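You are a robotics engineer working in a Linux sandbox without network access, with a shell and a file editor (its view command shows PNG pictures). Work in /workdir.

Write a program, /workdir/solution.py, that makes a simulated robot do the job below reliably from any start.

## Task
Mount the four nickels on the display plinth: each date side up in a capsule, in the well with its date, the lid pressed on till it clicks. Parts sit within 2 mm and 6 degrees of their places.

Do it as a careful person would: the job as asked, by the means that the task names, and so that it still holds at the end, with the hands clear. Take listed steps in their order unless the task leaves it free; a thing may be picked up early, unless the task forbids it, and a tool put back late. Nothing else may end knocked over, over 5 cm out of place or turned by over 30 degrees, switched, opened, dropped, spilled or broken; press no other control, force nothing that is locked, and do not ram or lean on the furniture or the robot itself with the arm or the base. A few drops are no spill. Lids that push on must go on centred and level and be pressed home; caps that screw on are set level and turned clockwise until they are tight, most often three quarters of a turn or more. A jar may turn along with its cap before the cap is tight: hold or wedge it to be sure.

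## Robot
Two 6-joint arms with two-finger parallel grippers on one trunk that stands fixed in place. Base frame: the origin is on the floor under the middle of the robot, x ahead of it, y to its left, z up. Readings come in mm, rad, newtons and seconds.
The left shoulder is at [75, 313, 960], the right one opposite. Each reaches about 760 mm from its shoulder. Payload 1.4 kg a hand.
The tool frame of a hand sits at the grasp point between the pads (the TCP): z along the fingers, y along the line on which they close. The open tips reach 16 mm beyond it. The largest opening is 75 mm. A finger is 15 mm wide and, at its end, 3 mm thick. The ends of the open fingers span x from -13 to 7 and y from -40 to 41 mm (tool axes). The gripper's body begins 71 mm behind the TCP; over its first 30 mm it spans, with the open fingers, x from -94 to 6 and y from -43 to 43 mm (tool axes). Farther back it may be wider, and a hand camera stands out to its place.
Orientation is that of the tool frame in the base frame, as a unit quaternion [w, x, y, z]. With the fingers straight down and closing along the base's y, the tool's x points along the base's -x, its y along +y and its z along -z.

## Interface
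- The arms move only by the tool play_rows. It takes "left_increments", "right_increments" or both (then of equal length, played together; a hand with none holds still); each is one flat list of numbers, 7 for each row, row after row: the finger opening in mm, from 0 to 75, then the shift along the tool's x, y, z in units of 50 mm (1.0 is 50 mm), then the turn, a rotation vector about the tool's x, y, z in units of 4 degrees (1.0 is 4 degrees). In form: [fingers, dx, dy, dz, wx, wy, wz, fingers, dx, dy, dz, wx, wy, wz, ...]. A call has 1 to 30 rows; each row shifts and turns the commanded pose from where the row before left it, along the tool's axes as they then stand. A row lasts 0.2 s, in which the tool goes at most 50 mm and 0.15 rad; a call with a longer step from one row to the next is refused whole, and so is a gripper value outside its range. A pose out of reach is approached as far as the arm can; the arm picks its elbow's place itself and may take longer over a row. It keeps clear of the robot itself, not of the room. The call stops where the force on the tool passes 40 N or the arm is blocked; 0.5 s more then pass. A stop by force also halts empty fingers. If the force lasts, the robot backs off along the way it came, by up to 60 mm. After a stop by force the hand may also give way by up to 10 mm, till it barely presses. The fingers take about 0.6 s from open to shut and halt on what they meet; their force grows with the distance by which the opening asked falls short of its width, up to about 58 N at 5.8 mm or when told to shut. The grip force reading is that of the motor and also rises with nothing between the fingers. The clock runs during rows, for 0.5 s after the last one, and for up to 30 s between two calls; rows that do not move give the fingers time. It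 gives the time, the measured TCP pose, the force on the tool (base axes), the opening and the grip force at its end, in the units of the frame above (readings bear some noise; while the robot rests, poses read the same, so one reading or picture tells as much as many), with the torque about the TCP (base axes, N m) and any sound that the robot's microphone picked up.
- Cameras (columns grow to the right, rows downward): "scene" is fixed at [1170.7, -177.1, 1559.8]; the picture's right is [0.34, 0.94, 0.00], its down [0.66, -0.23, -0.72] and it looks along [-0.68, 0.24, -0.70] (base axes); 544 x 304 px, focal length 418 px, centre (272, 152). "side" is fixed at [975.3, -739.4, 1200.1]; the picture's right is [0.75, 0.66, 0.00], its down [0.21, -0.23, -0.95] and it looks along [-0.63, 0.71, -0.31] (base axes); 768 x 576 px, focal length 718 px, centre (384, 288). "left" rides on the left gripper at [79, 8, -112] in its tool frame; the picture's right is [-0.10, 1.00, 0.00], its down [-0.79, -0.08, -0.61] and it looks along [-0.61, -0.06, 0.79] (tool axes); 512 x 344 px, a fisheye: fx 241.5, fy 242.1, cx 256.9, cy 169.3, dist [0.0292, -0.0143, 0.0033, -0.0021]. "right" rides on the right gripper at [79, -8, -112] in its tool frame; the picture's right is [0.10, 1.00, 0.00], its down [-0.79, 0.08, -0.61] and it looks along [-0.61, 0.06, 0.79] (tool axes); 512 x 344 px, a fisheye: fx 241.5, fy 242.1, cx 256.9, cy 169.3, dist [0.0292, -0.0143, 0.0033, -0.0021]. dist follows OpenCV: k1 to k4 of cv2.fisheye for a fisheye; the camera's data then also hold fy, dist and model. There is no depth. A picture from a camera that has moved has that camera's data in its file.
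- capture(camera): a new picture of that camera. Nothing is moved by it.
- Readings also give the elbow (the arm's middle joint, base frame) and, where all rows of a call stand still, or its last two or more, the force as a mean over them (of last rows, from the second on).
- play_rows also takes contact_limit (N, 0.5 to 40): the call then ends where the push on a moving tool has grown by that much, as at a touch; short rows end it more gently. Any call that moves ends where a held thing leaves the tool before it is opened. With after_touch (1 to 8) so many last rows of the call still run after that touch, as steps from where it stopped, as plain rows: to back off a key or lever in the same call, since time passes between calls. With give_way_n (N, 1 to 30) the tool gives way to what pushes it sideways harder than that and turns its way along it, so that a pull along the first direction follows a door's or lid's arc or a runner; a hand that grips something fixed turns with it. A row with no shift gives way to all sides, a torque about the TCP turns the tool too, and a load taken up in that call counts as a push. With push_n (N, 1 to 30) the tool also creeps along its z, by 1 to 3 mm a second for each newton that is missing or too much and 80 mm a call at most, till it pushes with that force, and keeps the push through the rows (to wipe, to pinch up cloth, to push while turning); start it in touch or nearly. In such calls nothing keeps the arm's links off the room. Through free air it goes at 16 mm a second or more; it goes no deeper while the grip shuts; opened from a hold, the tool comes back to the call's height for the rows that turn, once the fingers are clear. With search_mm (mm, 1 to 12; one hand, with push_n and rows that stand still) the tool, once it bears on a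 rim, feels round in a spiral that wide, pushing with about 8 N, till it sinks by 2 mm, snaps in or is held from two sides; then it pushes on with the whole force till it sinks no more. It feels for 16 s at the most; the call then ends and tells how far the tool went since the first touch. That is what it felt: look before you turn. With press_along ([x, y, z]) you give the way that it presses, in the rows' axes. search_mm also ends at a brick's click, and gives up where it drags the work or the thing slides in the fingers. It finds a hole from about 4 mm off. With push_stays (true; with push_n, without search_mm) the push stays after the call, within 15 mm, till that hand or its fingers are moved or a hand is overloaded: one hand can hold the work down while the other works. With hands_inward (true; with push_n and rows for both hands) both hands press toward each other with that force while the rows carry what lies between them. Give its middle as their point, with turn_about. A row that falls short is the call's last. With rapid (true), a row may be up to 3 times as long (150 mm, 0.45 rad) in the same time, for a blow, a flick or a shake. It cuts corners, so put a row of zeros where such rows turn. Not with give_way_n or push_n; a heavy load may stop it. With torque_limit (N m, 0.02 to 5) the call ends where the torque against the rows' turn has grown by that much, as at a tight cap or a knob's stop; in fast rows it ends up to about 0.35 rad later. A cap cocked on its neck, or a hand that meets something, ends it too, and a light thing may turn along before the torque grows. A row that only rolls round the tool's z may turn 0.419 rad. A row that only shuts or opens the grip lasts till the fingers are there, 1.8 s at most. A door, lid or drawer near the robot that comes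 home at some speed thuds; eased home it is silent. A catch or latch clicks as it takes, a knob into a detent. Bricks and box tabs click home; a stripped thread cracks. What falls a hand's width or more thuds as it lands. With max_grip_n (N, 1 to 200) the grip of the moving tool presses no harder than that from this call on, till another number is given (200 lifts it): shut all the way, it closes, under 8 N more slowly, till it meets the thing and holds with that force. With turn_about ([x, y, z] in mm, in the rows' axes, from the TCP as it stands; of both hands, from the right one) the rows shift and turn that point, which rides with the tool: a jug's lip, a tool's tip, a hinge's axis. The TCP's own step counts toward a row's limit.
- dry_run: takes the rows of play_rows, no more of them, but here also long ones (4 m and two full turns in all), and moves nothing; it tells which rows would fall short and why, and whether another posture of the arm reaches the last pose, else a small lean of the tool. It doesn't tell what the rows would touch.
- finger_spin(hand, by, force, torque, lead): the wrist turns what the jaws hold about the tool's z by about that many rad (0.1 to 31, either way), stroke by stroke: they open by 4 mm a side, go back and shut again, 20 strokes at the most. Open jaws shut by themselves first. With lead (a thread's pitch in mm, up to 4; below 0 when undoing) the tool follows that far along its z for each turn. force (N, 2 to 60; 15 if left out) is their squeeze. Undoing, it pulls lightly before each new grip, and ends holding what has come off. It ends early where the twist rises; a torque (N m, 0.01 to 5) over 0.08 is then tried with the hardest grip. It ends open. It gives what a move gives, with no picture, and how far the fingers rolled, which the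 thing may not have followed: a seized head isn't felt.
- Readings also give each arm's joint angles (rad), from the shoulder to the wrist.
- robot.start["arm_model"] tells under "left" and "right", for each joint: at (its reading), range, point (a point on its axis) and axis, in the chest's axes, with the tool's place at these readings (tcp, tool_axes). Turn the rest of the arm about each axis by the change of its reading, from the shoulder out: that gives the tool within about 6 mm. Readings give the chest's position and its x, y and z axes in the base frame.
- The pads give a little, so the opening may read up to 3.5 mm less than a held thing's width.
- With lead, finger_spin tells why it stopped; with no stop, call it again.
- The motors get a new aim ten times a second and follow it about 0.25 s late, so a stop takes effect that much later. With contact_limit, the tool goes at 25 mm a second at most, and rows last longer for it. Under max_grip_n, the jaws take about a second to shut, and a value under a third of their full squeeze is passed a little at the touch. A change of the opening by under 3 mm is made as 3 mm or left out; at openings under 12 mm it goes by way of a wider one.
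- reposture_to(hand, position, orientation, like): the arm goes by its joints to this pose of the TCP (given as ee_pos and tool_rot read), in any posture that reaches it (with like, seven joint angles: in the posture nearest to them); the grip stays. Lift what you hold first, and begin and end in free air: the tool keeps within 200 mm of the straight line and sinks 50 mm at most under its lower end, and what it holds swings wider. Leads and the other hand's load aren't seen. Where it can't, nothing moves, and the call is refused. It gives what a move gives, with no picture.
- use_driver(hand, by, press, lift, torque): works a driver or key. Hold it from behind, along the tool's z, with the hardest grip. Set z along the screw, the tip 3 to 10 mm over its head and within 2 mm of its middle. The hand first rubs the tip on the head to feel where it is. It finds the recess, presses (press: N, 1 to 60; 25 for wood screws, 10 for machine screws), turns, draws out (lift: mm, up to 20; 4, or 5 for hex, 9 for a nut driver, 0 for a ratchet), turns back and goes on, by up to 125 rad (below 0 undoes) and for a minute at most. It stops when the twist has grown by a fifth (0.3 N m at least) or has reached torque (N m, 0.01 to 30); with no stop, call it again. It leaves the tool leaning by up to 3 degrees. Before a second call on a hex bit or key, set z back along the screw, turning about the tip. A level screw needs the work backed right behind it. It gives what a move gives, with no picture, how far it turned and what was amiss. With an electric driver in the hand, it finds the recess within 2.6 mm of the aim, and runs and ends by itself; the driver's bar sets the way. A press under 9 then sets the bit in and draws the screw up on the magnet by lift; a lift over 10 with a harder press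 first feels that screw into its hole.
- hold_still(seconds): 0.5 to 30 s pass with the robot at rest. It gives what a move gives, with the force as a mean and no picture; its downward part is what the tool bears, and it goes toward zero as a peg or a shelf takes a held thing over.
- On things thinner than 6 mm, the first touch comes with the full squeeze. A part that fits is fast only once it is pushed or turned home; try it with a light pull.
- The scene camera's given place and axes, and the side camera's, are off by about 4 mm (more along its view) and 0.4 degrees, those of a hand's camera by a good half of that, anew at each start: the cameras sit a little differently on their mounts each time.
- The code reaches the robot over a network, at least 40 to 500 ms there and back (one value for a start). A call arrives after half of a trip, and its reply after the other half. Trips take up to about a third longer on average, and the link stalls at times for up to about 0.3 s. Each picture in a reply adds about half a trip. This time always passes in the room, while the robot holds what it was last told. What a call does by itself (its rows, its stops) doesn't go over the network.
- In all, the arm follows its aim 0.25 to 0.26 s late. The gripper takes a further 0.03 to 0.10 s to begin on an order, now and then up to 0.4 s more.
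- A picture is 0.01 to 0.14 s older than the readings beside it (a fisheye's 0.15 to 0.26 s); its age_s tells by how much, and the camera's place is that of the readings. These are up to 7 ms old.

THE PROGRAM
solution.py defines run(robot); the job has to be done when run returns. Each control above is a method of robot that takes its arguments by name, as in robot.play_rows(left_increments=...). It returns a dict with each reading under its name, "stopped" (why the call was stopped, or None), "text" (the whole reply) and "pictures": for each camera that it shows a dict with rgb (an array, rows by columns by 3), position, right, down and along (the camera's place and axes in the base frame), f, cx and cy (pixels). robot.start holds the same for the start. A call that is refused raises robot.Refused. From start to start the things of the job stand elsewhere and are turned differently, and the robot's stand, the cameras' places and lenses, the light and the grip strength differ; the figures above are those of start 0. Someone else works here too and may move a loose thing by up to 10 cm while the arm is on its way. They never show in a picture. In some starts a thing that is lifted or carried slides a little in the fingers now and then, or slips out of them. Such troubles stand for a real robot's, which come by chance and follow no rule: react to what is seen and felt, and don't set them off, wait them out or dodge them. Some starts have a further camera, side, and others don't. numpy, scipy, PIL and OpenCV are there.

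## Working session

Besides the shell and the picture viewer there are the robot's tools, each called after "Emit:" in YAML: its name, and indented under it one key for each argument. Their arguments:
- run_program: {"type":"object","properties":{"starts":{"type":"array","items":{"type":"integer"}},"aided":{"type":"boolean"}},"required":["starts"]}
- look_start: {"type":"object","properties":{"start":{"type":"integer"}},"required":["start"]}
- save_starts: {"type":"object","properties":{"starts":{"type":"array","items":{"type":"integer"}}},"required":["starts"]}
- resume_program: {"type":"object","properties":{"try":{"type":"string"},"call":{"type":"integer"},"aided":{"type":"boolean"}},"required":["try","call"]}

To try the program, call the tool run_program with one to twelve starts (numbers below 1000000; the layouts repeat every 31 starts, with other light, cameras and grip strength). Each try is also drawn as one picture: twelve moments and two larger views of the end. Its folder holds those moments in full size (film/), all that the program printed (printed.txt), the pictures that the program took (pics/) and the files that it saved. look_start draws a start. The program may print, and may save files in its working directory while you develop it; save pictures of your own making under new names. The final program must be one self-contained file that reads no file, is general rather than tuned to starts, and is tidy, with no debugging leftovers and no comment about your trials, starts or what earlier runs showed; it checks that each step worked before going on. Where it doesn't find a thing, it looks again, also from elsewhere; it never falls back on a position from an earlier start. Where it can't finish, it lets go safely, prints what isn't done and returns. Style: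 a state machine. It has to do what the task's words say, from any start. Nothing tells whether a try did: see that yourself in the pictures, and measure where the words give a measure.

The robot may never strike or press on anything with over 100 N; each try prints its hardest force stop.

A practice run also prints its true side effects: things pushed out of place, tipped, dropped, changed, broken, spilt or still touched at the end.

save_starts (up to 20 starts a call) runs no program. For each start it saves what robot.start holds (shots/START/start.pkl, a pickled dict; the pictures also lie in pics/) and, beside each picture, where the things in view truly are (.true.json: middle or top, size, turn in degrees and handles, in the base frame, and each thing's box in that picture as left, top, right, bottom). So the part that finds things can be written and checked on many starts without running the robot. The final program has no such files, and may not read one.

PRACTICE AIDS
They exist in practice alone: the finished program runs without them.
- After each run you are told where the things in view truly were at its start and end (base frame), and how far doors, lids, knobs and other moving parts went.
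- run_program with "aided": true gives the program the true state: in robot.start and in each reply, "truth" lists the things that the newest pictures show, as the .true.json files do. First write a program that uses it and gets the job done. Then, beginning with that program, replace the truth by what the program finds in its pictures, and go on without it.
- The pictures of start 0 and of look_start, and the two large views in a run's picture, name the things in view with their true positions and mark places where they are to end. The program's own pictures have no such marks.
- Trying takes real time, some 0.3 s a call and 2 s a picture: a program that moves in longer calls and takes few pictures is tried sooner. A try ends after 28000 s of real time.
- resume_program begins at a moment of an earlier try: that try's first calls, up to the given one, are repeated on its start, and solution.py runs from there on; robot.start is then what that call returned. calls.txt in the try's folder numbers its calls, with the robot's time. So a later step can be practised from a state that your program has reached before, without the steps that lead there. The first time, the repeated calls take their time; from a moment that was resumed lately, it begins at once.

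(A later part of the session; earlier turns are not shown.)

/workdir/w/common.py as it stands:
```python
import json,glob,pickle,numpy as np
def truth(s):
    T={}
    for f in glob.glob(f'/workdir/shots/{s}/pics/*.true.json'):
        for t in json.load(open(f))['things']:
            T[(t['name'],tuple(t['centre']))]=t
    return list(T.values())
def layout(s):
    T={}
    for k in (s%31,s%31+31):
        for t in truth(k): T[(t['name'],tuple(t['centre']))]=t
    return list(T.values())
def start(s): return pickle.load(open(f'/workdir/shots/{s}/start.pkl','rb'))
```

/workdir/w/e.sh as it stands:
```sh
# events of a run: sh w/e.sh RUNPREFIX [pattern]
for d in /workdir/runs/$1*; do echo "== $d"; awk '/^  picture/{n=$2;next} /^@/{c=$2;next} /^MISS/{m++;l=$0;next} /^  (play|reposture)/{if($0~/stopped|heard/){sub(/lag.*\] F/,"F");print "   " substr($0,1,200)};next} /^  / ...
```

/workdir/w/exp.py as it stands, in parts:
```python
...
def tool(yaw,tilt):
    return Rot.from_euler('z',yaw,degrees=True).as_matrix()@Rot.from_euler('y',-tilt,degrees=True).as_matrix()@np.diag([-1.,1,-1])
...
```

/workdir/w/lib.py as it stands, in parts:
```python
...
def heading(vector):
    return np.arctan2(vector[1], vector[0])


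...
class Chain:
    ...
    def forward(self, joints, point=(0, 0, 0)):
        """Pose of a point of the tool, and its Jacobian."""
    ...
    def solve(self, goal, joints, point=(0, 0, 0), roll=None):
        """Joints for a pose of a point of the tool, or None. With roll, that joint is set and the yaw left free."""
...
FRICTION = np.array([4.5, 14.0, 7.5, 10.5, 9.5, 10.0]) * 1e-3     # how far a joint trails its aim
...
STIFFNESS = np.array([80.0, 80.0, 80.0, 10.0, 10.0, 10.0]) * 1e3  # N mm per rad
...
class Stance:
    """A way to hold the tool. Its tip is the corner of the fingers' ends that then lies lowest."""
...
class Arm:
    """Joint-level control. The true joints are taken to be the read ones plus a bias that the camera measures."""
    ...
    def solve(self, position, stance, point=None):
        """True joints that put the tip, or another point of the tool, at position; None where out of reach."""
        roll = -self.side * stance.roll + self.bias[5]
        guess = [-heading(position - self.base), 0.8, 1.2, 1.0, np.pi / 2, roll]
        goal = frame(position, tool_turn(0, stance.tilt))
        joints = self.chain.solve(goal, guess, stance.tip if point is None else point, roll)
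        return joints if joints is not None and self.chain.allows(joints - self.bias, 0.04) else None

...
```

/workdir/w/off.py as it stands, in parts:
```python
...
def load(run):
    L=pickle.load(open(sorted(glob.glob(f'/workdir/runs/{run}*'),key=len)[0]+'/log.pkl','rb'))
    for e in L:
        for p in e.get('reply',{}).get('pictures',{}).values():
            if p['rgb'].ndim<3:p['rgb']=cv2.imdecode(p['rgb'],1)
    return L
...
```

Emit:
run_program:
  starts: [217,220,222,225,235,247,223,230]
  aided: true

```text
start 217: the program ran to its end; ended at 1120 s after 528 calls; force stops 0; side effects: none; picture: runs/031_start217/film.png
truly, at the start (base frame, mm): display plinth middle [652.0, 91.0, 769.0], turned 21.0 degrees; coin capsule middle [542.0, 348.0, 780.0], turned -94.0 degrees; old nickel middle [434.0, 136.0, 780.0], turned -116.0 degrees; coin capsule middle [538.0, 292.0, 780.0], turned -94.0 degrees; dark war nickel middle [440.0, 37.0, 780.0], turned -91.0 degrees; coin capsule middle [601.0, 344.0, 780.0], turned -94.0 degrees; shiny nickel middle [430.0, 186.0, 780.0], turned -66.0 degrees; coin capsule middle [598.0, 288.0, 780.0], turned -94.0 degrees; modern nickel middle [437.0, 86.0, 780.0], turned -41.0 degrees; capsule lid middle [408.0, -99.0, 781.0], turned -58.0 degrees; capsule lid middle [438.0, -147.0, 781.0], turned -58.0 degrees; capsule lid middle [459.0, -68.0, 781.0], turned -58.0 degrees; capsule lid middle [489.0, -115.0, 781.0], turned -58.0 degrees; lid board middle [448.0, -107.0, 771.0], turned -58.0 degrees; find board middle [423.0, 111.0, 769.0], turned -86.0 degrees; capsule board middle [570.0, 318.0, 768.0], turned -94.0 degrees
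truly, at the end (base frame, mm): display plinth middle [612.0, 67.0, 769.0], turned 44.0 degrees; coin capsule middle [621.0, 93.0, 778.0], turned -114.0 degrees; old nickel middle [551.0, 23.0, 779.0], turned -120.0 degrees; coin capsule middle [657.0, 128.0, 778.0], turned -113.0 degrees; dark war nickel middle [586.0, 59.0, 779.0], turned -79.0 degrees; coin capsule middle [552.0, 23.0, 778.0], turned -129.0 degrees; shiny nickel middle [621.0, 93.0, 779.0], turned -53.0 degrees; coin capsule middle [586.0, 59.0, 778.0], turned -116.0 degrees; modern nickel middle [656.0, 128.0, 779.0], turned -25.0 degrees; capsule lid middle [657.0, 128.0, 781.0], turned -21.0 degrees; capsule lid middle [586.0, 59.0, 781.0], turned -34.0 degrees; capsule lid middle [621.0, 93.0, 781.0], turned -34.0 degrees; capsule lid middle [552.0, 23.0, 781.0], turned -45.0 degrees; find board middle [423.0, 111.0, 769.0], turned -86.0 degrees; lid board middle [448.0, -107.0, 771.0], turned -58.0 degrees; capsule board middle [570.0, 318.0, 768.0], turned -94.0 degrees
truly, parts that move: scale tare button slides from 0 (shut) to 2 (open) mm: -0 at the start, -0 to -0 on the way, -0 at the end; coin case lid turns from 0 (shut) to 105 (open) degrees: -0 at the start, -0 to -0 on the way, -0 at the end; scale power button slides from 0 (shut) to 2 (open) mm: -0 at the start, -0 to -0 on the way, -0 at the end
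The hold on the plinth ended early: stopped in row 3 (right hand): the held thing left the tool; the commanded pose is now the measured one
The hold on the plinth ended early: stopped in row 3 (right hand): the held thing left the tool; the commanded pose is now the measured one
The hold on the plinth ended early: stopped in row 3 (right hand): the held thing left the tool; the commanded pose is now the measured one
The hold on the plinth ended early: stopped in row 3 (right hand): the held thing left the tool; the commanded pose is now the measured one
All four nickels are mounted.

start 220: the program ran to its end; ended at 928 s after 427 calls; force stops 0; side effects: none; picture: runs/031_start220/film.png
truly, at the start (base frame, mm): display plinth middle [622.0, -63.0, 769.0], turned 152.0 degrees; coin capsule middle [423.0, 182.0, 780.0], turned -103.0 degrees; old nickel middle [443.0, -24.0, 780.0], turned -125.0 degrees; coin capsule middle [410.0, 128.0, 780.0], turned -103.0 degrees; dark war nickel middle [433.0, -123.0, 780.0], turned -100.0 degrees; coin capsule middle [481.0, 168.0, 780.0], turned -103.0 degrees; shiny nickel middle [447.0, 26.0, 780.0], turned -75.0 degrees; coin capsule middle [468.0, 114.0, 780.0], turned -103.0 degrees; modern nickel middle [438.0, -74.0, 780.0], turned -50.0 degrees; capsule lid middle [525.0, -246.0, 781.0], turned -81.0 degrees; capsule lid middle [534.0, -301.0, 781.0], turned -81.0 degrees; capsule lid middle [584.0, -237.0, 781.0], turned -81.0 degrees; capsule lid middle [593.0, -292.0, 781.0], turned -81.0 degrees; capsule board middle [445.0, 148.0, 768.0], turned -103.0 degrees; lid board middle [559.0, -269.0, 771.0], turned -81.0 degrees
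truly, at the end (base frame, mm): display plinth middle [583.0, -68.0, 769.0], turned 131.0 degrees; coin capsule middle [524.0, -19.0, 778.0], turned -113.0 degrees; old nickel middle [623.0, -132.0, 779.0], turned -146.0 degrees; coin capsule middle [623.0, -132.0, 778.0], turned -140.0 degrees; dark war nickel middle [591.0, -94.0, 779.0], turned -97.0 degrees; coin capsule middle [557.0, -57.0, 778.0], turned -132.0 degrees; shiny nickel middle [557.0, -57.0, 779.0], turned -86.0 degrees; coin capsule middle [590.0, -94.0, 778.0], turned -131.0 degrees; modern nickel middle [525.0, -19.0, 779.0], turned -35.0 degrees; capsule lid middle [623.0, -132.0, 781.0], turned -69.0 degrees; capsule lid middle [590.0, -94.0, 781.0], turned -57.0 degrees; capsule lid middle [524.0, -19.0, 781.0], turned -63.0 degrees; capsule lid middle [557.0, -57.0, 781.0], turned -55.0 degrees; capsule board middle [445.0, 148.0, 768.0], turned -103.0 degrees; lid board middle [559.0, -269.0, 771.0], turned -81.0 degrees; find board middle [428.0, -48.0, 769.0], turned -95.0 degrees
truly, parts that move: coin case lid turns from 0 (shut) to 105 (open) degrees: -0 at the start, -0 to -0 on the way, -0 at the end; scale power button slides from 0 (shut) to 2 (open) mm: -0 at the start, -0 to -0 on the way, -0 at the end; scale tare button slides from 0 (shut) to 2 (open) mm: -0 at the start, -0 to -0 on the way, -0 at the end
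All four nickels are mounted.

start 222: the program ran to its end; ended at 1405 s after 637 calls; force stops 0; side effects: none; picture: runs/031_start222/film.png
truly, at the start (base frame, mm): display plinth middle [634.0, 153.0, 769.0], turned 24.0 degrees; coin capsule middle [455.0, 355.0, 780.0], turned -56.0 degrees; old nickel middle [427.0, 180.0, 780.0], turned -93.0 degrees; coin capsule middle [486.0, 309.0, 780.0], turned -56.0 degrees; dark war nickel middle [473.0, 91.0, 780.0], turned -68.0 degrees; coin capsule middle [504.0, 389.0, 780.0], turned -56.0 degrees; shiny nickel middle [405.0, 225.0, 780.0], turned -43.0 degrees; coin capsule middle [536.0, 342.0, 780.0], turned -56.0 degrees; modern nickel middle [450.0, 136.0, 780.0], turned -18.0 degrees; capsule lid middle [373.0, -38.0, 781.0], turned -75.0 degrees; capsule lid middle [387.0, -92.0, 781.0], turned -75.0 degrees; capsule lid middle [431.0, -23.0, 781.0], turned -75.0 degrees; capsule lid middle [445.0, -77.0, 781.0], turned -75.0 degrees; lid board middle [409.0, -57.0, 771.0], turned -75.0 degrees; find board middle [428.0, 153.0, 769.0], turned -63.0 degrees; capsule board middle [495.0, 349.0, 768.0], turned -56.0 degrees
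truly, at the end (base frame, mm): display plinth middle [605.0, 130.0, 769.0], turned 56.0 degrees; coin capsule middle [636.0, 199.0, 778.0], turned -71.0 degrees; old nickel middle [427.0, 180.0, 780.0], turned -93.0 degrees; coin capsule middle [609.0, 157.0, 778.0], turned -75.0 degrees; dark war nickel middle [582.0, 115.0, 779.0], turned -66.0 degrees; coin capsule middle [582.0, 116.0, 778.0], turned -93.0 degrees; shiny nickel middle [458.0, 216.0, 761.0], turned 159.0 degrees; coin capsule middle [536.0, 342.0, 780.0], turned -56.0 degrees; modern nickel middle [636.0, 199.0, 779.0], turned -4.0 degrees; capsule lid middle [636.0, 199.0, 781.0], turned -41.0 degrees; capsule lid middle [387.0, -92.0, 781.0], turned -75.0 degrees; capsule lid middle [582.0, 116.0, 781.0], turned -60.0 degrees; capsule lid middle [445.0, -77.0, 781.0], turned -75.0 degrees; capsule board middle [495.0, 349.0, 768.0], turned -56.0 degrees; find board middle [428.0, 153.0, 769.0], turned -63.0 degrees; lid board middle [409.0, -57.0, 771.0], turned -75.0 degrees
truly, parts that move: coin case lid turns from 0 (shut) to 105 (open) degrees: -0 at the start, -0 to -0 on the way, -0 at the end; scale power button slides from 0 (shut) to 2 (open) mm: -0 at the start, -0 to -0 on the way, -0 at the end; scale tare button slides from 0 (shut) to 2 (open) mm: -0 at the start, -0 to -0 on the way, -0 at the end
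slide the right arm does not reach [575. 113. 797.]
slide the right arm does not reach [570. 115. 801.]
slide the right arm does not reach [572. 118. 801.]
put stopped in row 18 (left hand): the held thing left the tool;
pick the hand does not settle
pick the hand does not settle
pick the hand does not settle
pick the hand does not settle
pick the hand does not settle
pick the hand does not settle
pick the hand does not settle
The hold on the plinth ended early: stopped in row 3 (right hand): the held thing left the tool; the commanded pose is now the measured one
The hold on the plinth ended early: stopped in row 7 (right hand): the held thing left the tool; the commanded pose is now the measured one
The hold on the plinth ended early: stopped in row 7 (right hand): the held thing left the tool; the commanded pose is now the measured one
The hold on the plinth ended early: stopped in row 3 (right hand): the held thing left the tool; the commanded pose is now the measured one
The hold on the plinth ended early: stopped in row 7 (right hand): the held thing left the tool; the commanded pose is now the measured one
The hold on the plinth ended early: stopped in row 7 (right hand): the held thing left the tool; the commanded pose is now the measured one
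The hold on the plinth ended early: stopped in row 7 (right hand): the held thing left the tool; the commanded pose is now the measured one
The hold on the plinth ended early: stopped in row 2 (right hand): the held thing left the tool; the commanded pose is now the measured one
slide the plinth cannot be slid into reach
slide the plinth cannot be slid into reach
slide the plinth cannot be slid into reach
Not done: well 1 has no capsule.
Not done: well 3 has no coin.
Not done: the plinth is not back in its place.

start 225: the program ran to its end; ended at 690 s after 292 calls; force stops 2, the hardest at 40 N; side effects: none; picture: runs/031_start225/film.png
truly, at the start (base frame, mm): display plinth middle [614.0, 29.0, 769.0], turned 9.0 degrees; coin capsule middle [458.0, 244.0, 780.0], turned -107.0 degrees; old nickel middle [462.0, 25.0, 780.0], turned -120.0 degrees; coin capsule middle [442.0, 190.0, 780.0], turned -107.0 degrees; dark war nickel middle [462.0, -75.0, 780.0], turned -95.0 degrees; coin capsule middle [516.0, 226.0, 780.0], turned -107.0 degrees; shiny nickel middle [462.0, 75.0, 780.0], turned -70.0 degrees; coin capsule middle [499.0, 173.0, 780.0], turned -107.0 degrees; modern nickel middle [462.0, -25.0, 780.0], turned -45.0 degrees; capsule lid middle [513.0, -158.0, 781.0], turned -122.0 degrees; capsule lid middle [483.0, -206.0, 781.0], turned -122.0 degrees; capsule lid middle [564.0, -190.0, 781.0], turned -122.0 degrees; capsule lid middle [534.0, -238.0, 781.0], turned -122.0 degrees; find board middle [450.0, 0.0, 769.0], turned -90.0 degrees; lid board middle [524.0, -198.0, 771.0], turned -122.0 degrees; capsule board middle [479.0, 208.0, 768.0], turned -107.0 degrees
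truly, at the end (base frame, mm): display plinth middle [614.0, 8.0, 769.0], turned 22.0 degrees; coin capsule middle [458.0, 244.0, 780.0], turned -107.0 degrees; old nickel middle [462.0, 25.0, 780.0], turned -120.0 degrees; coin capsule middle [442.0, 190.0, 780.0], turned -107.0 degrees; dark war nickel middle [462.0, -75.0, 780.0], turned -95.0 degrees; coin capsule middle [516.0, 226.0, 780.0], turned -107.0 degrees; shiny nickel middle [462.0, 75.0, 780.0], turned -70.0 degrees; coin capsule middle [499.0, 173.0, 780.0], turned -107.0 degrees; modern nickel middle [462.0, -25.0, 780.0], turned -45.0 degrees; capsule lid middle [513.0, -158.0, 781.0], turned -122.0 degrees; capsule lid middle [483.0, -206.0, 781.0], turned -122.0 degrees; capsule lid middle [564.0, -190.0, 781.0], turned -122.0 degrees; capsule lid middle [534.0, -238.0, 781.0], turned -122.0 degrees; capsule board middle [479.0, 208.0, 768.0], turned -107.0 degrees; lid board middle [524.0, -198.0, 771.0], turned -122.0 degrees; find board middle [450.0, 0.0, 769.0], turned -90.0 degrees
truly, parts that move: scale tare button slides from 0 (shut) to 2 (open) mm: -0 at the start, -0 to -0 on the way, -0 at the end; coin case lid turns from 0 (shut) to 105 (open) degrees: -0 at the start, -0 to -0 on the way, -0 at the end; scale power button slides from 0 (shut) to 2 (open) mm: -0 at the start, -0 to -0 on the way, -0 at the end
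The hold on the plinth ended early: stopped in row 4 (right hand): the held thing left the tool; the commanded pose is now the measured one
slide the hand does not settle
inspect stopped in row 3 (left hand): the force on the tool passed i
inspect stopped in row 2 (left hand): the force on the tool passed i
The hold on the plinth ended early: stopped in row 3 (right hand): the held thing left the tool; the commanded pose is now the measured one
The hold on the plinth ended early: stopped in row 3 (right hand): the held thing left the tool; the commanded pose is now the measured one
The hold on the plinth ended early: stopped in row 3 (right hand): the held thing left the tool; the commanded pose is now the measured one
The hold on the plinth ended early: stopped in row 3 (right hand): the held thing left the tool; the commanded pose is now the measured one
The hold on the plinth ended early: stopped in row 3 (right hand): the held thing left the tool; the commanded pose is now the measured one
The hold on the plinth ended early: stopped in row 3 (right hand): the held thing left the tool; the commanded pose is now the measured one
slide the plinth cannot be slid into reach
slide the plinth cannot be slid into reach
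slide the plinth cannot be slid into reach
slide the plinth cannot be slid into reach
slide the plinth cannot be slid into reach
Not done: well 1 has no capsule.
Not done: well 2 has no capsule.
Not done: well 3 has no capsule.
Not done: well 4 has no capsule.

start 235: the program ran to its end; ended at 775 s after 323 calls; force stops 0; side effects: capsule on the floor; picture: runs/031_start235/film.png
truly, at the start (base frame, mm): display plinth middle [678.0, -19.0, 769.0], turned 101.0 degrees; coin capsule middle [525.0, 234.0, 780.0], turned -89.0 degrees; old nickel middle [450.0, 23.0, 780.0], turned -105.0 degrees; coin capsule middle [525.0, 178.0, 780.0], turned -89.0 degrees; dark war nickel middle [475.0, -74.0, 780.0], turned -80.0 degrees; coin capsule middle [585.0, 235.0, 780.0], turned -89.0 degrees; shiny nickel middle [437.0, 71.0, 780.0], turned -55.0 degrees; coin capsule middle [585.0, 179.0, 780.0], turned -89.0 degrees; modern nickel middle [462.0, -25.0, 780.0], turned -30.0 degrees; capsule lid middle [502.0, -172.0, 781.0], turned -102.0 degrees; capsule lid middle [490.0, -226.0, 781.0], turned -102.0 degrees; capsule lid middle [561.0, -185.0, 781.0], turned -102.0 degrees; capsule lid middle [549.0, -239.0, 781.0], turned -102.0 degrees; lid board middle [526.0, -205.0, 771.0], turned -102.0 degrees
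truly, at the end (base frame, mm): display plinth middle [562.0, -12.0, 769.0], turned 75.0 degrees; coin capsule middle [556.0, 16.0, 778.0], turned -112.0 degrees; old nickel middle [436.0, 25.0, 777.0], turned -89.0 degrees; coin capsule middle [569.0, 64.0, 778.0], turned -97.0 degrees; dark war nickel middle [472.0, -73.0, 780.0], turned -80.0 degrees; coin capsule middle [337.0, 192.0, 3.0], turned 109.0 degrees; shiny nickel middle [556.0, 15.0, 779.0], turned -54.0 degrees; coin capsule middle [585.0, 179.0, 780.0], turned -89.0 degrees; modern nickel middle [569.0, 64.0, 779.0], turned -18.0 degrees; capsule lid middle [502.0, -172.0, 781.0], turned -102.0 degrees; capsule lid middle [556.0, 16.0, 781.0], turned -80.0 degrees; capsule lid middle [561.0, -185.0, 781.0], turned -102.0 degrees; capsule lid middle [549.0, -239.0, 781.0], turned -102.0 degrees; capsule board middle [555.0, 206.0, 768.0], turned -89.0 degrees; lid board middle [526.0, -205.0, 771.0], turned -102.0 degrees; find board middle [439.0, -2.0, 769.0], turned -76.0 degrees
truly, parts that move: scale tare button slides from 0 (shut) to 2 (open) mm: -0 at the start, -0 to -0 on the way, -0 at the end; scale power button slides from 0 (shut) to 2 (open) mm: -0 at the start, -0 to -0 on the way, -0 at the end; coin case lid turns from 0 (shut) to 105 (open) degrees: -0 at the start, -0 to -0 on the way, -0 at the end
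The hold on the plinth ended early: stopped in row 3 (right hand): the held thing left the tool; the commanded pose is now the measured one
The hold on the plinth ended early: stopped in row 3 (right hand): the held thing left the tool; the commanded pose is now the measured one
The hold on the plinth ended early: stopped in row 3 (right hand): the held thing left the tool; the commanded pose is now the measured one
slide the plinth board is no longer seen
put the left arm does not reach [553. -43. 795.]
put the left arm does not reach [553. -45. 795.]
put the left arm does not reach [559. -49. 797.]
put the left arm does not reach [554. -44. 797.]
put stopped in row 8 (left hand): the held thing left the tool; 
recover row 2 steps farther than a row can; nothing moved
recover row 2 steps farther than a row can; nothing moved
recover row 2 steps farther than a row can; nothing moved
recover row 2 steps farther than a row can; nothing moved
recover row 2 steps farther than a row can; nothing moved
recover row 2 steps farther than a row can; nothing moved
recover row 2 steps farther than a row can; nothing moved
recover row 2 steps farther than a row can; nothing moved
Not done: well 1 has no capsule.
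Not done: well 2 has no capsule.
Not done: well 4 has no lid.

start 247: the program ran to its end; ended at 632 s after 269 calls; force stops 0; side effects: none; picture: runs/031_start247/film.png
truly, at the start (base frame, mm): display plinth middle [687.0, -99.0, 769.0], turned -166.0 degrees; coin capsule middle [477.0, 169.0, 780.0], turned -64.0 degrees; old nickel middle [499.0, -14.0, 780.0], turned -123.0 degrees; coin capsule middle [502.0, 118.0, 780.0], turned -64.0 degrees; dark war nickel middle [495.0, -114.0, 780.0], turned -98.0 degrees; coin capsule middle [531.0, 195.0, 780.0], turned -64.0 degrees; shiny nickel middle [502.0, 36.0, 780.0], turned -73.0 degrees; coin capsule middle [555.0, 145.0, 780.0], turned -64.0 degrees; modern nickel middle [497.0, -64.0, 780.0], turned -48.0 degrees; capsule lid middle [568.0, -264.0, 781.0], turned -77.0 degrees; capsule lid middle [580.0, -319.0, 781.0], turned -77.0 degrees; capsule lid middle [626.0, -250.0, 781.0], turned -77.0 degrees; capsule lid middle [639.0, -305.0, 781.0], turned -77.0 degrees; capsule board middle [516.0, 157.0, 768.0], turned -64.0 degrees
truly, at the end (base frame, mm): display plinth middle [657.0, -98.0, 769.0], turned 162.0 degrees; coin capsule middle [477.0, 169.0, 780.0], turned -64.0 degrees; old nickel middle [499.0, -14.0, 780.0], turned -123.0 degrees; coin capsule middle [502.0, 118.0, 780.0], turned -64.0 degrees; dark war nickel middle [495.0, -114.0, 780.0], turned -98.0 degrees; coin capsule middle [531.0, 195.0, 780.0], turned -64.0 degrees; shiny nickel middle [502.0, 36.0, 780.0], turned -73.0 degrees; coin capsule middle [555.0, 145.0, 780.0], turned -64.0 degrees; modern nickel middle [497.0, -64.0, 780.0], turned -48.0 degrees; capsule lid middle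 [568.0, -264.0, 781.0], turned -77.0 degrees; capsule lid middle [580.0, -319.0, 781.0], turned -77.0 degrees; capsule lid middle [626.0, -250.0, 781.0], turned -77.0 degrees; capsule lid middle [639.0, -305.0, 781.0], turned -77.0 degrees; capsule board middle [516.0, 157.0, 768.0], turned -64.0 degrees; lid board middle [603.0, -284.0, 771.0], turned -77.0 degrees; find board middle [486.0, -38.0, 769.0], turned -93.0 degrees
truly, parts that move: coin case lid turns from 0 (shut) to 105 (open) degrees: -0 at the start, -0 to -0 on the way, -0 at the end; scale power button slides from 0 (shut) to 2 (open) mm: -0 at the start, -0 to -0 on the way, -0 at the end
The hold on the plinth ended early: stopped in row 4 (right hand): the held thing left the tool; the commanded pose is now the measured one
The hold on the plinth ended early: stopped in row 3 (right hand): the held thing left the tool; the commanded pose is now the measured one
The hold on the plinth ended early: stopped in row 3 (right hand): the held thing left the tool; the commanded pose is now the measured one
The hold on the plinth ended early: stopped in row 3 (right hand): the held thing left the tool; the commanded pose is now the measured one
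The hold on the plinth ended early: stopped in row 3 (right hand): the held thing left the tool; the commanded pose is now the measured one
The hold on the plinth ended early: stopped in row 3 (right hand): the held thing left the tool; the commanded pose is now the measured one
The hold on the plinth ended early: stopped in row 3 (right hand): the held thing left the tool; the commanded pose is now the measured one
The hold on the plinth ended early: stopped in row 3 (right hand): the held thing left the tool; the commanded pose is now the measured one
slide the plinth cannot be slid into reach
slide the plinth cannot be slid into reach
slide the plinth cannot be slid into reach
slide the plinth cannot be slid into reach
slide the plinth cannot be slid into reach
slide the plinth cannot be slid into reach
slide the plinth cannot be slid into reach
slide the plinth cannot be slid into reach
Not done: well 1 has no capsule.
Not done: well 2 has no capsule.
Not done: well 3 has no capsule.
Not done: well 4 has no capsule.
Not done: the plinth is not back in its place.

start 223: the program ran to its end; ended at 1316 s after 532 calls; force stops 0; side effects: none; picture: runs/031_start223/film.png
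truly, at the start (base frame, mm): display plinth middle [618.0, -74.0, 769.0], turned 137.0 degrees; coin capsule middle [499.0, 175.0, 780.0], turned -75.0 degrees; old nickel middle [439.0, -18.0, 780.0], turned -125.0 degrees; coin capsule middle [514.0, 121.0, 780.0], turned -75.0 degrees; dark war nickel middle [430.0, -118.0, 780.0], turned -100.0 degrees; coin capsule middle [557.0, 191.0, 780.0], turned -75.0 degrees; shiny nickel middle [443.0, 32.0, 780.0], turned -75.0 degrees; coin capsule middle [572.0, 137.0, 780.0], turned -75.0 degrees; modern nickel middle [434.0, -68.0, 780.0], turned -50.0 degrees; capsule lid middle [412.0, -222.0, 781.0], turned -90.0 degrees; capsule lid middle [412.0, -278.0, 781.0], turned -90.0 degrees; capsule lid middle [472.0, -222.0, 781.0], turned -90.0 degrees; capsule lid middle [472.0, -278.0, 781.0], turned -90.0 degrees; lid board middle [442.0, -250.0, 771.0], turned -90.0 degrees; find board middle [425.0, -42.0, 769.0], turned -95.0 degrees; capsule board middle [536.0, 156.0, 768.0], turned -75.0 degrees
truly, at the end (base frame, mm): display plinth middle [591.0, -84.0, 769.0], turned 116.0 degrees; coin capsule middle [547.0, -22.0, 778.0], turned -79.0 degrees; old nickel middle [614.0, -156.0, 779.0], turned -144.0 degrees; coin capsule middle [613.0, -156.0, 778.0], turned -114.0 degrees; dark war nickel middle [591.0, -111.0, 779.0], turned -103.0 degrees; coin capsule middle [591.0, -111.0, 778.0], turned -117.0 degrees; shiny nickel middle [569.0, -66.0, 779.0], turned -85.0 degrees; coin capsule middle [569.0, -66.0, 778.0], turned -101.0 degrees; modern nickel middle [547.0, -22.0, 779.0], turned -26.0 degrees; capsule lid middle [613.0, -156.0, 781.0], turned -83.0 degrees; capsule lid middle [547.0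, -22.0, 781.0], turned -57.0 degrees; capsule lid middle [569.0, -66.0, 781.0], turned -73.0 degrees; capsule lid middle [591.0, -111.0, 781.0], turned -70.0 degrees; lid board middle [442.0, -250.0, 771.0], turned -90.0 degrees; find board middle [425.0, -42.0, 769.0], turned -95.0 degrees; capsule board middle [536.0, 156.0, 768.0], turned -75.0 degrees
truly, parts that move: coin case lid turns from 0 (shut) to 105 (open) degrees: -0 at the start, -0 to -0 on the way, -0 at the end; scale power button slides from 0 (shut) to 2 (open) mm: -0 at the start, -0 to -0 on the way, -0 at the end; scale tare button slides from 0 (shut) to 2 (open) mm: -0 at the start, -0 to -0 on the way, -0 at the end
All four nickels are mounted.

start 230: the program ran to its end; ended at 1500 s after 708 calls; force stops 0; side effects: none; picture: runs/031_start230/film.png
truly, at the start (base frame, mm): display plinth middle [625.0, 26.0, 769.0], turned 24.0 degrees; coin capsule middle [427.0, 294.0, 780.0], turned -96.0 degrees; old nickel middle [469.0, 90.0, 780.0], turned -118.0 degrees; coin capsule middle [421.0, 238.0, 780.0], turned -96.0 degrees; dark war nickel middle [472.0, -10.0, 780.0], turned -93.0 degrees; coin capsule middle [486.0, 288.0, 780.0], turned -96.0 degrees; shiny nickel middle [468.0, 140.0, 780.0], turned -68.0 degrees; coin capsule middle [481.0, 232.0, 780.0], turned -96.0 degrees; modern nickel middle [471.0, 40.0, 780.0], turned -43.0 degrees; capsule lid middle [414.0, -158.0, 781.0], turned -50.0 degrees; capsule lid middle [450.0, -202.0, 781.0], turned -50.0 degrees; capsule lid middle [460.0, -120.0, 781.0], turned -50.0 degrees; capsule lid middle [496.0, -163.0, 781.0], turned -50.0 degrees; lid board middle [455.0, -161.0, 771.0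], turned -50.0 degrees; capsule board middle [454.0, 263.0, 768.0], turned -96.0 degrees; find board middle [458.0, 65.0, 769.0], turned -88.0 degrees
truly, at the end (base frame, mm): display plinth middle [606.0, 31.0, 769.0], turned 50.0 degrees; coin capsule middle [612.0, 58.0, 778.0], turned -122.0 degrees; old nickel middle [549.0, -17.0, 779.0], turned -117.0 degrees; coin capsule middle [644.0, 96.0, 778.0], turned -108.0 degrees; dark war nickel middle [581.0, 19.0, 779.0], turned -96.0 degrees; coin capsule middle [549.0, -17.0, 778.0], turned -123.0 degrees; shiny nickel middle [612.0, 58.0, 779.0], turned -73.0 degrees; coin capsule middle [582.0, 19.0, 778.0], turned -124.0 degrees; modern nickel middle [644.0, 96.0, 779.0], turned -36.0 degrees; capsule lid middle [644.0, 96.0, 781.0], turned -30.0 degrees; capsule lid middle [582.0, 19.0, 781.0], turned -27.0 degrees; capsule lid middle [612.0, 58.0, 782.0], turned -40.0 degrees; capsule lid middle [549.0, -17.0, 781.0], turned -36.0 degrees; capsule board middle [454.0, 263.0, 768.0], turned -96.0 degrees; lid board middle [455.0, -161.0, 771.0], turned -50.0 degrees; find board middle [458.0, 65.0, 769.0], turned -88.0 degrees
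truly, parts that move: coin case lid turns from 0 (shut) to 105 (open) degrees: -0 at the start, -0 to -0 on the way, -0 at the end; scale power button slides from 0 (shut) to 2 (open) mm: -0 at the start, -0 to -0 on the way, -0 at the end; scale tare button slides from 0 (shut) to 2 (open) mm: -0 at the start, -0 to -0 on the way, -0 at the end
The hold on the plinth ended early: stopped in row 4 (right hand): the held thing left the tool; the commanded pose is now the measured one
The hold on the plinth ended early: stopped in row 3 (right hand): the held thing left the tool; the commanded pose is now the measured one
The hold on the plinth ended early: stopped in row 3 (right hand): the held thing left the tool; the commanded pose is now the measured one
The hold on the plinth ended early: stopped in row 3 (right hand): the held thing left the tool; the commanded pose is now the measured one
The hold on the plinth ended early: stopped in row 3 (right hand): the held thing left the tool; the commanded pose is now the measured one
The hold on the plinth ended early: stopped in row 3 (right hand): the held thing left the tool; the commanded pose is now the measured one
The hold on the plinth ended early: stopped in row 3 (right hand): the held thing left the tool; the commanded pose is now the measured one
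The hold on the plinth ended early: stopped in row 3 (right hand): the held thing left the tool; the commanded pose is now the measured one
All four nickels are mounted.
```

```bash
cd /workdir; for s in 247 217; do sh w/e.sh 031_start$s "SLID\|PINCH\|TOW\|stopped" | sed 's/; the commanded.*//' | cut -c1-190 | head -24; done
```

```text
== /workdir/runs/031_start247
@25/8 SLIDE 10.0 [-80. 0. -87.01] offset [-1.9 5.09 0.02]
@25/12 PINCH right [75. -21.95 15.9 ] 36.1 46.0 0.11 33.5 (4 [-0.56 -1.15 1.34])
@25/13 TOW 4.0 [-7.7 0. -11.69] [-4.62 -0.15 -7.45] blind 0 [-2.2 -2.57 -4.53] z 0.51 [8. 20. 19. 64. 11. 44.]
@25/14 TOW 4.42 [-7.9 0.15 -11.56] [-8.48 2.07 -10.5 ] blind 0 [-1.26 -0.9 -0.78] z 0.83 [3. 27. 7. 76. 9. 43.]
@25/15 TOW 4.46 [-6.81 -1.92 -12.28] [-4. -2.38 -7.13] blind 0 [-1.54 -5.55 -5.44] z 2.05 [5. 33. -0. 80. 33. 28.]
     play r 106.1 tip [590.95 -65.11 780.09] F [2.0, 1.2, -0.6] op 0.6 0.0 stopped in row 4 (right hand): the held thing left the tool
@25/15 TOW stopped in row 4 (right hand): the held thing left the tool
@25/16 SLID -118.18 7.3
@54/17 SLIDE 12.0 [-72. -4. -81.01] offset [-1.92 5.08 0.02]
@54/21 PINCH right [97.95 12. 15.9 ] 14.1 42.0 -0.97 11.6 (4 [-1.09 -0.24 0.96])
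@54/22 TOW 4.0 [-7.52 -0.42 -11.8 ] [-1.44 -1.34 -2.19] blind 0 [-2.5 -11.49 -11.07] z 0.69 [24. 18. 25. 56. 5. 36.]
     play r 151.4 tip [570.64 -77.21 779.66] F [0.7, 0.2, 0.5] op 0.0 20.6 stopped in row 3 (right hand): the held thing left the tool
@54/22 TOW stopped in row 3 (right hand): the held thing left the tool
@54/23 SLID -114.36 4.28
@76/24 SLIDE 12.0 [-76. -4. -90.01] offset [-1.94 5.08 0.02]
@76/28 PINCH right [97.95 12. 15.9 ] 14.1 42.0 -0.92 11.6 (4 [1.11 -1.24 0.77])
@76/29 TOW 4.0 [-7.24 -0.38 -11.98] [-0.89 -0.37 -0.68] blind 0 [-3.27 -11.52 -12.94] z 0.69 [21. 20. 21. 59. 5. 33.]
     play r 196.9 tip [572.65 -79.02 779.56] F [0.3, -0.3, -0.1] op 0.0 38.6 stopped in row 3 (right hand): the held thing left the tool
@76/29 TOW stopped in row 3 (right hand): the held thing left the tool
@76/30 SLID -112.81 3.47
@98/31 SLIDE 11.4 [-68. 0. -78.01] offset [-1.94 5.09 0.02]
@98/35 PINCH right [97.95 12. 15.9 ] 14.1 42.0 -0.9 11.6 (4 [-0.02 0.38 1.45])
@98/36 TOW 4.0 [-7.41 0. -11.88] [-0.85 -0.14 -0.65] blind 0 [-3.21 -9.98 -11.63] z 0.75 [25. 14. 35. 42. 8. 40.]
== /workdir/runs/031_start217
@24/8 SLIDE 12.0 [-72. -24. 24.] offset [5.5 -3.03 0.03]
@24/13 PINCH right [-75. -21.95 15.9 ] 36.1 42.0 0.21 33.6 (8 [0.58 0.39 -0.99])
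@24/14 TOW 4.0 [-12.15 -4.05 5.65] [-3.8 0.23 3.22] blind 0 [-4.83 5.79 2.83] z -0.44 [4. 9. 42. 128. -48. -37.]
@24/15 TOW 4.76 [-12.28 -5.59 4.27] [-8.24 -1.42 3.56] blind 0 [-0.34 0.5 0.28] z -0.71 [8. 17. 40. 139. -42. -39.]
@24/16 TOW 5.19 [-11.85 -6.78 4.34] [-6.36 -1.52 3.49] blind 0 [-0.33 -0.41 0.18] z -1.21 [5. 15. 42. 158. -37. -40.]
@24/17 TOW 5.77 [-11.89 -7.39 3.82] [-10.42 -3.89 3.5 ] blind 0 [0.18 -0.2 -0.02] z -1.66 [3. 23. 37. 162. -31. -37.]
@24/18 TOW 6.02 [-11.52 -6.85 5.01] [-10.35 -3.81 4.38] blind 0 [-0.08 0.55 0.45] z -1.69 [5. 22. 42. 156. -37. -39.]
@24/19 TOW 6.23 [-11.45 -6.47 5.41] [-8.28 -2.34 4.38] blind 0 [-0.64 0.9 0.77] z -1.7 [6. 18. 48. 163. -45. -43.]
@24/20 TOW 6.61 [-11.54 -6.92 4.92] [-11.82 -3.65 4.38] blind 0 [-0.03 0.01 0.55] z -1.82 [6. 27. 40. 170. -42. -40.]
@24/21 TOW 6.73 [-11.07 -7.05 5.82] [-10.27 -2.36 5.39] blind 0 [-0.25 0.33 0.74] z -1.82 [5. 24. 37. 183. -37. -42.]
@24/22 SLID 12.0 -22.12
@333/104 SLIDE 12.0 [68. 4. -24.] offset [2.71 -1.17 0. ]
@333/108 PINCH right [-75. -21.95 15.9 ] 36.1 42.0 -0.19 33.6 (4 [-0.66 -0.44 -1.86])
@333/109 TOW 4.0 [12.54 0.74 -6.18] [2.21 -0.35 0.03] blind 0 [9.9 -6.23 -7.11] z 1.07 [-13. 5. -25. -92. 66. 17.]
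@333/110 TOW 4.96 [12.07 1.19 -7.07] [6.13 -3.2 1.23] blind 0 [10.93 -2.64 -10.29] z 3.19 [-14. 3. -33. -80. 71. 13.]
     play r 744.9 tip [583.15  12.26 805.1 ] F [-1.3, -0.3, 0.3] op 0.0 18.6 stopped in row 3 (right hand): the held thing left the tool
@333/110 TOW stopped in row 3 (right hand): the held thing left the tool
@333/111 SLID -14.07 -14.07
@360/112 SLIDE 12.0 [60. 4. -24.] offset [2.8 -1.08 0. ]
@360/116 PINCH right [-75. -21.95 15.9 ] 36.1 42.0 -0.21 33.6 (5 [1.52 -0.05 0.93])
@360/117 TOW 4.0 [12.2 0.81 -6.82] [4.84 -0.16 -0.49] blind 0 [10.13 -5.82 -7.87] z 1.14 [-13. -0. -17. -86. 60. 19.]
     play r 793.1 tip [587.25  -0.45 792.08] F [0.0, -0.2, 0.2] op 0.0 17.1 stopped in row 3 (right hand): the held thing left the tool
@360/117 TOW stopped in row 3 (right hand): the held thing left the tool
```

```bash
cd /workdir; for s in 028_start152 028_start138 031_start220 031_start223; do sh w/e.sh $s "SLID\|PINCH\|stopped" | sed 's/; the commanded.*//' | cut -c1-190 | head -24; done; grep -a -m1 -B8 -A22 PINCH runs/031_start247/out.txt | cut -c1-220
```

```text
== /workdir/runs/028_start152
@23/8 SLIDE 12.0 [-96. -136. 0.] offset [-0.85 -2.9 -0.01]
@23/12 PINCH right [97.95 12. 15.9 ] 14.1 42.0 0.35 11.5 (4 [1.39 0.59 -0.93])
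@23/28 SLID 10.8 -114.59
@493/147 SLIDE 8.37 [56. 120. -21.] offset [-2.91 -9.03 -0.01]
@493/151 PINCH right [75. -21.95 15.9 ] 36.1 42.0 -1.43 33.5 (4 [0.85 -0.91 -1.09])
@493/162 SLID 7.73 9.0
== /workdir/runs/028_start138
@23/8 SLIDE 9.31 [-132. -48. 33.] offset [11.47 -5.5 -0.01]
@23/12 PINCH left [-25. -21.95 15.9 ] 36.1 42.0 -0.43 33.7 (6 [-0.26 0.92 1.28])
@23/17 SLID -79.82 25.08
@55/18 SLIDE 6.76 [-100. -36. -3.] offset [11.48 -5.49 -0.01]
@55/23 PINCH right [25. -21.95 15.9 ] 36.1 42.0 0.36 33.7 (6 [-1.04 1.06 0.86])
@55/36 SLID 8.85 -82.46
@439/136 SLIDE 12.0 [128. 28. -3.] offset [17.35 1.35 -0.01]
@439/140 PINCH right [75. -21.95 15.9 ] 36.1 42.0 0.51 33.7 (6 [-1.07 -1.98 1.76])
@439/148 SLID 12.0 17.68
== /workdir/runs/031_start220
@25/8 SLIDE 9.44 [-40. -4. -21.] offset [5.97 3.03 0. ]
@25/13 PINCH left [25. -21.95 15.9 ] 36.1 42.0 -0.05 33.5 (5 [0.18 -2.03 1.04])
@25/20 SLID 8.34 11.0
== /workdir/runs/031_start223
@23/8 SLIDE 12.0 [-24. -8. -21.] offset [0.91 -1.31 0.01]
@23/12 PINCH left [75. -21.95 15.9 ] 36.1 42.0 0.21 33.5 (4 [0.3 -0.83 -0.48])
@23/16 SLID 12.0 13.36
MISS [-0.08  0.29  0.1 ]
  play r 94.3 tip [613.56 -95.47 783.54] lag [-3.4  3.8 -1.4  0.2 -2.6 -2.5] F [1.2, -0.3, 0.4] op 56.0 0.0 
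MISS [ 0.04 -1.89  1.64]
  picture 12
  locate plinth 304 0.79 [ 0.6  -0.74  0.3 ] [-0.08  0.03  0.06] [ 0.06  0.   -0.18  0.04]
MISS [-0.56 -1.15  1.34]
  play r 97.0 tip [608.23 -98.16 773.66] lag [-2.  26.1  6.8 15.5 -2.6 -0.6] F [0.2, 1.1, 2.9] op 56.0 0.0 
  play r 98.5 tip [608.6  -99.89 773.28] lag [-0.7 25.3  7.2 14.5 -7.4  1.4] F [-2.6, -1.5, 2.3] op 33.5 41.5 
PINCH right [ 75.   -21.95  15.9 ] 36.1 46.0 0.11 33.5
  play r 100.1 tip [603.14 -90.3  773.79] lag [ 8.  20.  19.3 63.8 10.8 44.2] F [4.1, 0.2, 1.7] op 33.5 41.6 
  picture 13
  follow plinth 408 0.98
TOW 4.0 [ -7.7    0.   -11.69] [-4.62 -0.15 -7.45] blind 0 [-2.2  -2.57 -4.53] z 0.51 [ 8. 20. 19. 64. 11. 44.]
  play r 101.9 tip [596.01 -77.5  774.1 ] lag [ 2.6 27.4  7.5 75.5  8.8 43.1] F [-0.4, -1.6, 2.0] op 33.5 41.8 
  picture 14
  follow plinth 399 0.95
TOW 4.42 [ -7.9    0.15 -11.56] [ -8.48   2.07 -10.5 ] blind 0 [-1.26 -0.9  -0.78] z 0.83 [ 3. 27.  7. 76.  9. 43.]
  play r 103.8 tip [595.13 -72.83 775.32] lag [ 5.1 32.9 -0.  79.9 32.6 27.9] F [-1.9, -2.1, 3.2] op 33.9 43.8 
  picture 15
  follow plinth 410 0.96
TOW 4.46 [ -6.81  -1.92 -12.28] [-4.   -2.38 -7.13] blind 0 [-1.54 -5.55 -5.44] z 2.05 [ 5. 33. -0. 80. 33. 28.]
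  play r 106.1 tip [590.95 -65.11 780.09] lag [  5.8  42.5  -1.1  54.9 -22.6   8.3] F [2.0, 1.2, -0.6] op 0.6 0.0 stopped in row 4 (right hand): the held thing left the tool; the commanded pose is now the measured one st
TOW stopped in row 4 (right hand): the held thing left the tool; the commanded pose is now the measured one
  play r 107.6 tip [590.45 -66.   779.78] lag [ 0.9 -0.3  1.1 -4.9 -0.  -0.2] F [-1.8, -2.5, 0.5] op 14.6 0.0 
  play r 110.2 tip [590.34 -64.39 814.48] lag [-2.  -9.9  4.6  2.1  1.7 -0.6] F [2.9, 0.2, -0.2] op 14.6 0.0 
  play r 113.8 tip [ 462.31 -122.39  811.41] lag [  4.2 -23.   15.7 -13.8   4.6   1.4] F [3.4, 1.6, -1.3] op 14.6 0.1 
  play r 117.8 tip [ 461.54 -123.47  906.09] lag [ 3.9 -5.  -7.   6.1  6.5  2.5] F [-2.2, -1.4, -1.0] op 14.6 0.0 
  reposture r 118.8 tip [ 460.72 -123.6   905.99] lag [ 1.7 -4.  -6.9  1.9  2.6  2.5] F [-1.0, -1.4, -1.3] op 14.6 0.0 
  play r 122.1 tip [ 247.37 -320.55  956.41] lag [ -2.   -2.9 -14.    4.5  -7.7   0.1] F [0.6, 0.8, -2.0] op 14.6 0.0 
  picture 16
  follow plinth 439 0.96
```

```bash
cd /workdir/w; cat > t18.py <<'EOF'
from off import *
from common import start
R=type('R',(),{'start':start(0)});A={h:Arm(R,h) for h in('left','right')}
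import sys
for run in sys.argv[1:]:
    L=load(run);print(run);n=0
    for i,e in enumerate(L):
        if e['kind']=='play' and i+1<len(L) and L[i+1]['kind']=='picture' and 'scene' in L[i+1]['reply']['pictures'] and e['tool'][2,3]<800:
            a=A[e['hand']];P,J=a.chain.forward(e['q']+e['bias'],np.array([6.3,0,15.3]));lag=e['aim']-e['q']
            tau=STIFFNESS*(lag-np.clip(lag,-FRICTION,FRICTION));W=np.linalg.solve(J.T,tau)
            t=L[i+1]['reply']['truth'];t=t['things'] if isinstance(t,dict) else t;p=[x for x in t if 'plinth' in x['name']]
            print(L[i+1]['n'],e['hand'][0],P[:3,3].round(1),'yaw %.0f tilt %.1f'%(np.degrees(heading(P[:3,2])),np.degrees(np.arccos(-P[2,2]))),'F',W[:3].round(1),'T',W[3:].round(-1),e['opening'],p and (p[0]['centre'],p[0]['yaw'],p[0].get('tilt')))
            n+=1
            if n>15:break
print(p, np.linalg.norm(np.cross(A['left'].chain.tool[:3,3]-A['left'].chain.points,A['left'].chain.axes),axis=1))
a=A['right']
for tilt,roll in [(42,0),(46,0),(36,0),(42,.5),(42,1),(30,0),(20,0),(-26,2)]:
    print(tilt,roll,max(r for r in range(400,760,4) if a.solve(a.base*(1,1,0)+(r,0,776),Stance(tilt,roll)) is not None),end='; ')
EOF
python t18.py 031_start217 028_start152
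```

```text
031_start217
14 r [567.9  48.  771.8] yaw 26 tilt 43.6 F [-14.1 -11.1   1.3] T [ 1730. -1950.   770.] 33.6 ([648.0, 91.0, 769.0], 24.0, 0)
15 r [561.6  43.8 771.6] yaw 29 tilt 43.0 F [-12.1  -8.8   1.3] T [ 1180. -1450.   560.] 33.6 ([640.0, 90.0, 769.0], 26.0, 0)
16 r [557.3  38.9 771.1] yaw 31 tilt 43.3 F [-12.2  -9.2   2. ] T [ 1030. -1260.   510.] 33.6 ([633.0, 88.0, 769.0], 29.0, 0)
17 r [549.4  32.1 770.6] yaw 34 tilt 42.6 F [-7.2 -5.7  1.1] T [ 290. -260.  400.] 33.6 ([623.0, 84.0, 769.0], 31.0, 0)
18 r [542.5  25.2 770.6] yaw 37 tilt 42.4 F [-9.4 -7.1  0.9] T [ 660. -810.  420.] 33.6 ([613.0, 80.0, 769.0], 35.0, 0)
19 r [537.4  20.1 770.6] yaw 41 tilt 42.7 F [-12.8  -9.2   1.6] T [ 1050. -1430.   410.] 33.6 ([604.0, 78.0, 769.0], 38.0, 0)
20 r [529.5  13.2 770.4] yaw 45 tilt 42.3 F [-6.6 -5.2  0.7] T [ 150. -110.  500.] 33.6 ([592.0, 74.0, 769.0], 41.0, 0)
21 r [524.1   7.4 770.4] yaw 49 tilt 42.9 F [-5.4 -4.7  1.7] T [-230.  290.  570.] 33.6 ([582.0, 72.0, 769.0], 45.0, 0)
109 r [539.4   3.  773.9] yaw 44 tilt 41.1 F [ 6.   3.  -1.3] T [-470.  350. -310.] 33.6 ([584.0, 72.0, 769.0], 45.0, 0)
110 r [548.5   2.  776. ] yaw 37 tilt 42.4 F [10.1  5.3 -0.6] T [-1170.  1340.  -270.] 34.1 ([590.0, 70.0, 770.0], 46.0, 1)
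117 r [554.3   2.9 774.1] yaw 44 tilt 41.5 F [ 2.6  0.9 -1.5] T [  50. -370. -380.] 33.6 ([596.0, 70.0, 769.0], 45.0, 0)
124 r [559.    2.8 773.9] yaw 44 tilt 40.8 F [-0.8 -0.8 -2.2] T [  600. -1330.  -610.] 33.6 ([600.0, 69.0, 769.0], 45.0, 0)
131 r [569.    0.2 774. ] yaw 44 tilt 41.3 F [-3.2 -0.4 -2.1] T [  570. -1670.  -720.] 33.6 ([609.0, 67.0, 769.0], 46.0, 0)
132 r [572.3   2.7 775. ] yaw 37 tilt 41.6 F [-0.5  0.  -2. ] T [  250. -1260.  -490.] 34.1 ([613.0, 67.0, 769.0], 45.0, 0)
028_start152
13 r [ 664.6 -119.3  773. ] yaw -5 tilt 43.5 F [-9.9 -7.3  1.5] T [  720. -1080.   640.] 11.5 ([666.0, -17.0, 769.0], -97.0, 0)
14 r [ 660.4 -124.9  772.2] yaw -4 tilt 43.2 F [-9.  -8.3  1.2] T [ 810. -910.  780.] 11.5 ([662.0, -22.0, 769.0], -97.0, 0)
15 r [ 655.6 -131.8  771.7] yaw -4 tilt 43.0 F [ 0.5 -4.6  1.4] T [  -0. 1400.  110.] 11.5 ([657.0, -28.0, 769.0], -96.0, 0)
16 r [ 652.2 -138.7  772.5] yaw -3 tilt 43.0 F [-12.7  -9.5   1.2] T [  870. -1680.   730.] 11.5 ([652.0, -35.0, 769.0], -96.0, 0)
17 r [ 647.1 -146.4  772. ] yaw -3 tilt 42.8 F [-11.1  -9.3   1.1] T [  790. -1320.   670.] 11.5 ([648.0, -42.0, 769.0], -96.0, 0)
18 r [ 641.7 -154.2  771.4] yaw -3 tilt 42.5 F [-18.4 -11.4   1.2] T [ 1170. -2970.   940.] 11.5 ([643.0, -50.0, 769.0], -96.0, 0)
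19 r [ 632.4 -172.1  771.9] yaw -5 tilt 41.6 F [-10.2  -6.5  -0.4] T [  420. -1350.   380.] 11.5 ([634.0, -69.0, 769.0], -96.0, 0)
20 r [ 620.9 -181.7  771.3] yaw -5 tilt 41.6 F [-14.3  -7.    0.1] T [  690. -2030.   670.] 11.5 ([625.0, -79.0, 769.0], -97.0, 0)
21 r [ 613.7 -189.4  771.5] yaw -5 tilt 42.4 F [-8.2 -7.   1.1] T [ 510. -430.  600.] 11.5 ([618.0, -86.0, 769.0], -97.0, 0)
22 r [ 608.5 -198.1  771.3] yaw -4 tilt 42.1 F [-13.4  -9.1   1. ] T [  750. -1810.   730.] 11.5 ([612.0, -94.0, 769.0], -96.0, 0)
23 r [ 601.1 -216.5  771.6] yaw -5 tilt 41.6 F [-12.4  -6.9  -0. ] T [  460. -1840.   500.] 11.5 ([604.0, -113.0, 769.0], -96.0, 0)
24 r [ 591.5 -222.6  771.1] yaw -5 tilt 42.0 F [-13.4  -7.1   1.4] T [  640. -1480.   630.] 11.5 ([597.0, -119.0, 769.0], -97.0, 0)
25 r [ 581.5 -234.6  770.8] yaw -5 tilt 41.6 F [-7.6 -6.4  0.2] T [ 400. -510.  530.] 11.5 ([587.0, -131.0, 769.0], -97.0, 0)
26 r [ 573.8 -249.2  771.6] yaw -5 tilt 41.6 F [-8.  -6.   0.1] T [ 290. -760.  440.] 11.5 ([578.0, -146.0, 769.0], -97.0, 0)
27 r [ 568.9 -252.7  771. ] yaw -4 tilt 41.7 F [-9.3 -6.3  0.7] T [ 430. -780.  590.] 11.5 ([574.0, -150.0, 769.0], -97.0, 0)
152 r [ 548.6 -203.9  775.4] yaw 81 tilt 42.3 F [-4.4  3.8 -1.7] T [  100. -1590. -1080.] 33.5 ([580.0, -136.0, 769.0], -99.0, 0)
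[{'name': 'display plinth', 'centre': [580.0, -136.0, 769.0], 'size': [210.0, 80.0, 18.0], 'yaw': -99.0, 'tilt': 0, 'foot_top_z': [760.0, 779.0]}] [264.33 243.76 325.49 242.34 168.72  43.99]
42 0 668; 46 0 684; 36 0 640; 42 0.5 644; 42 1 600; 30 0 616; 20 0 568; -26 2 600; 
```

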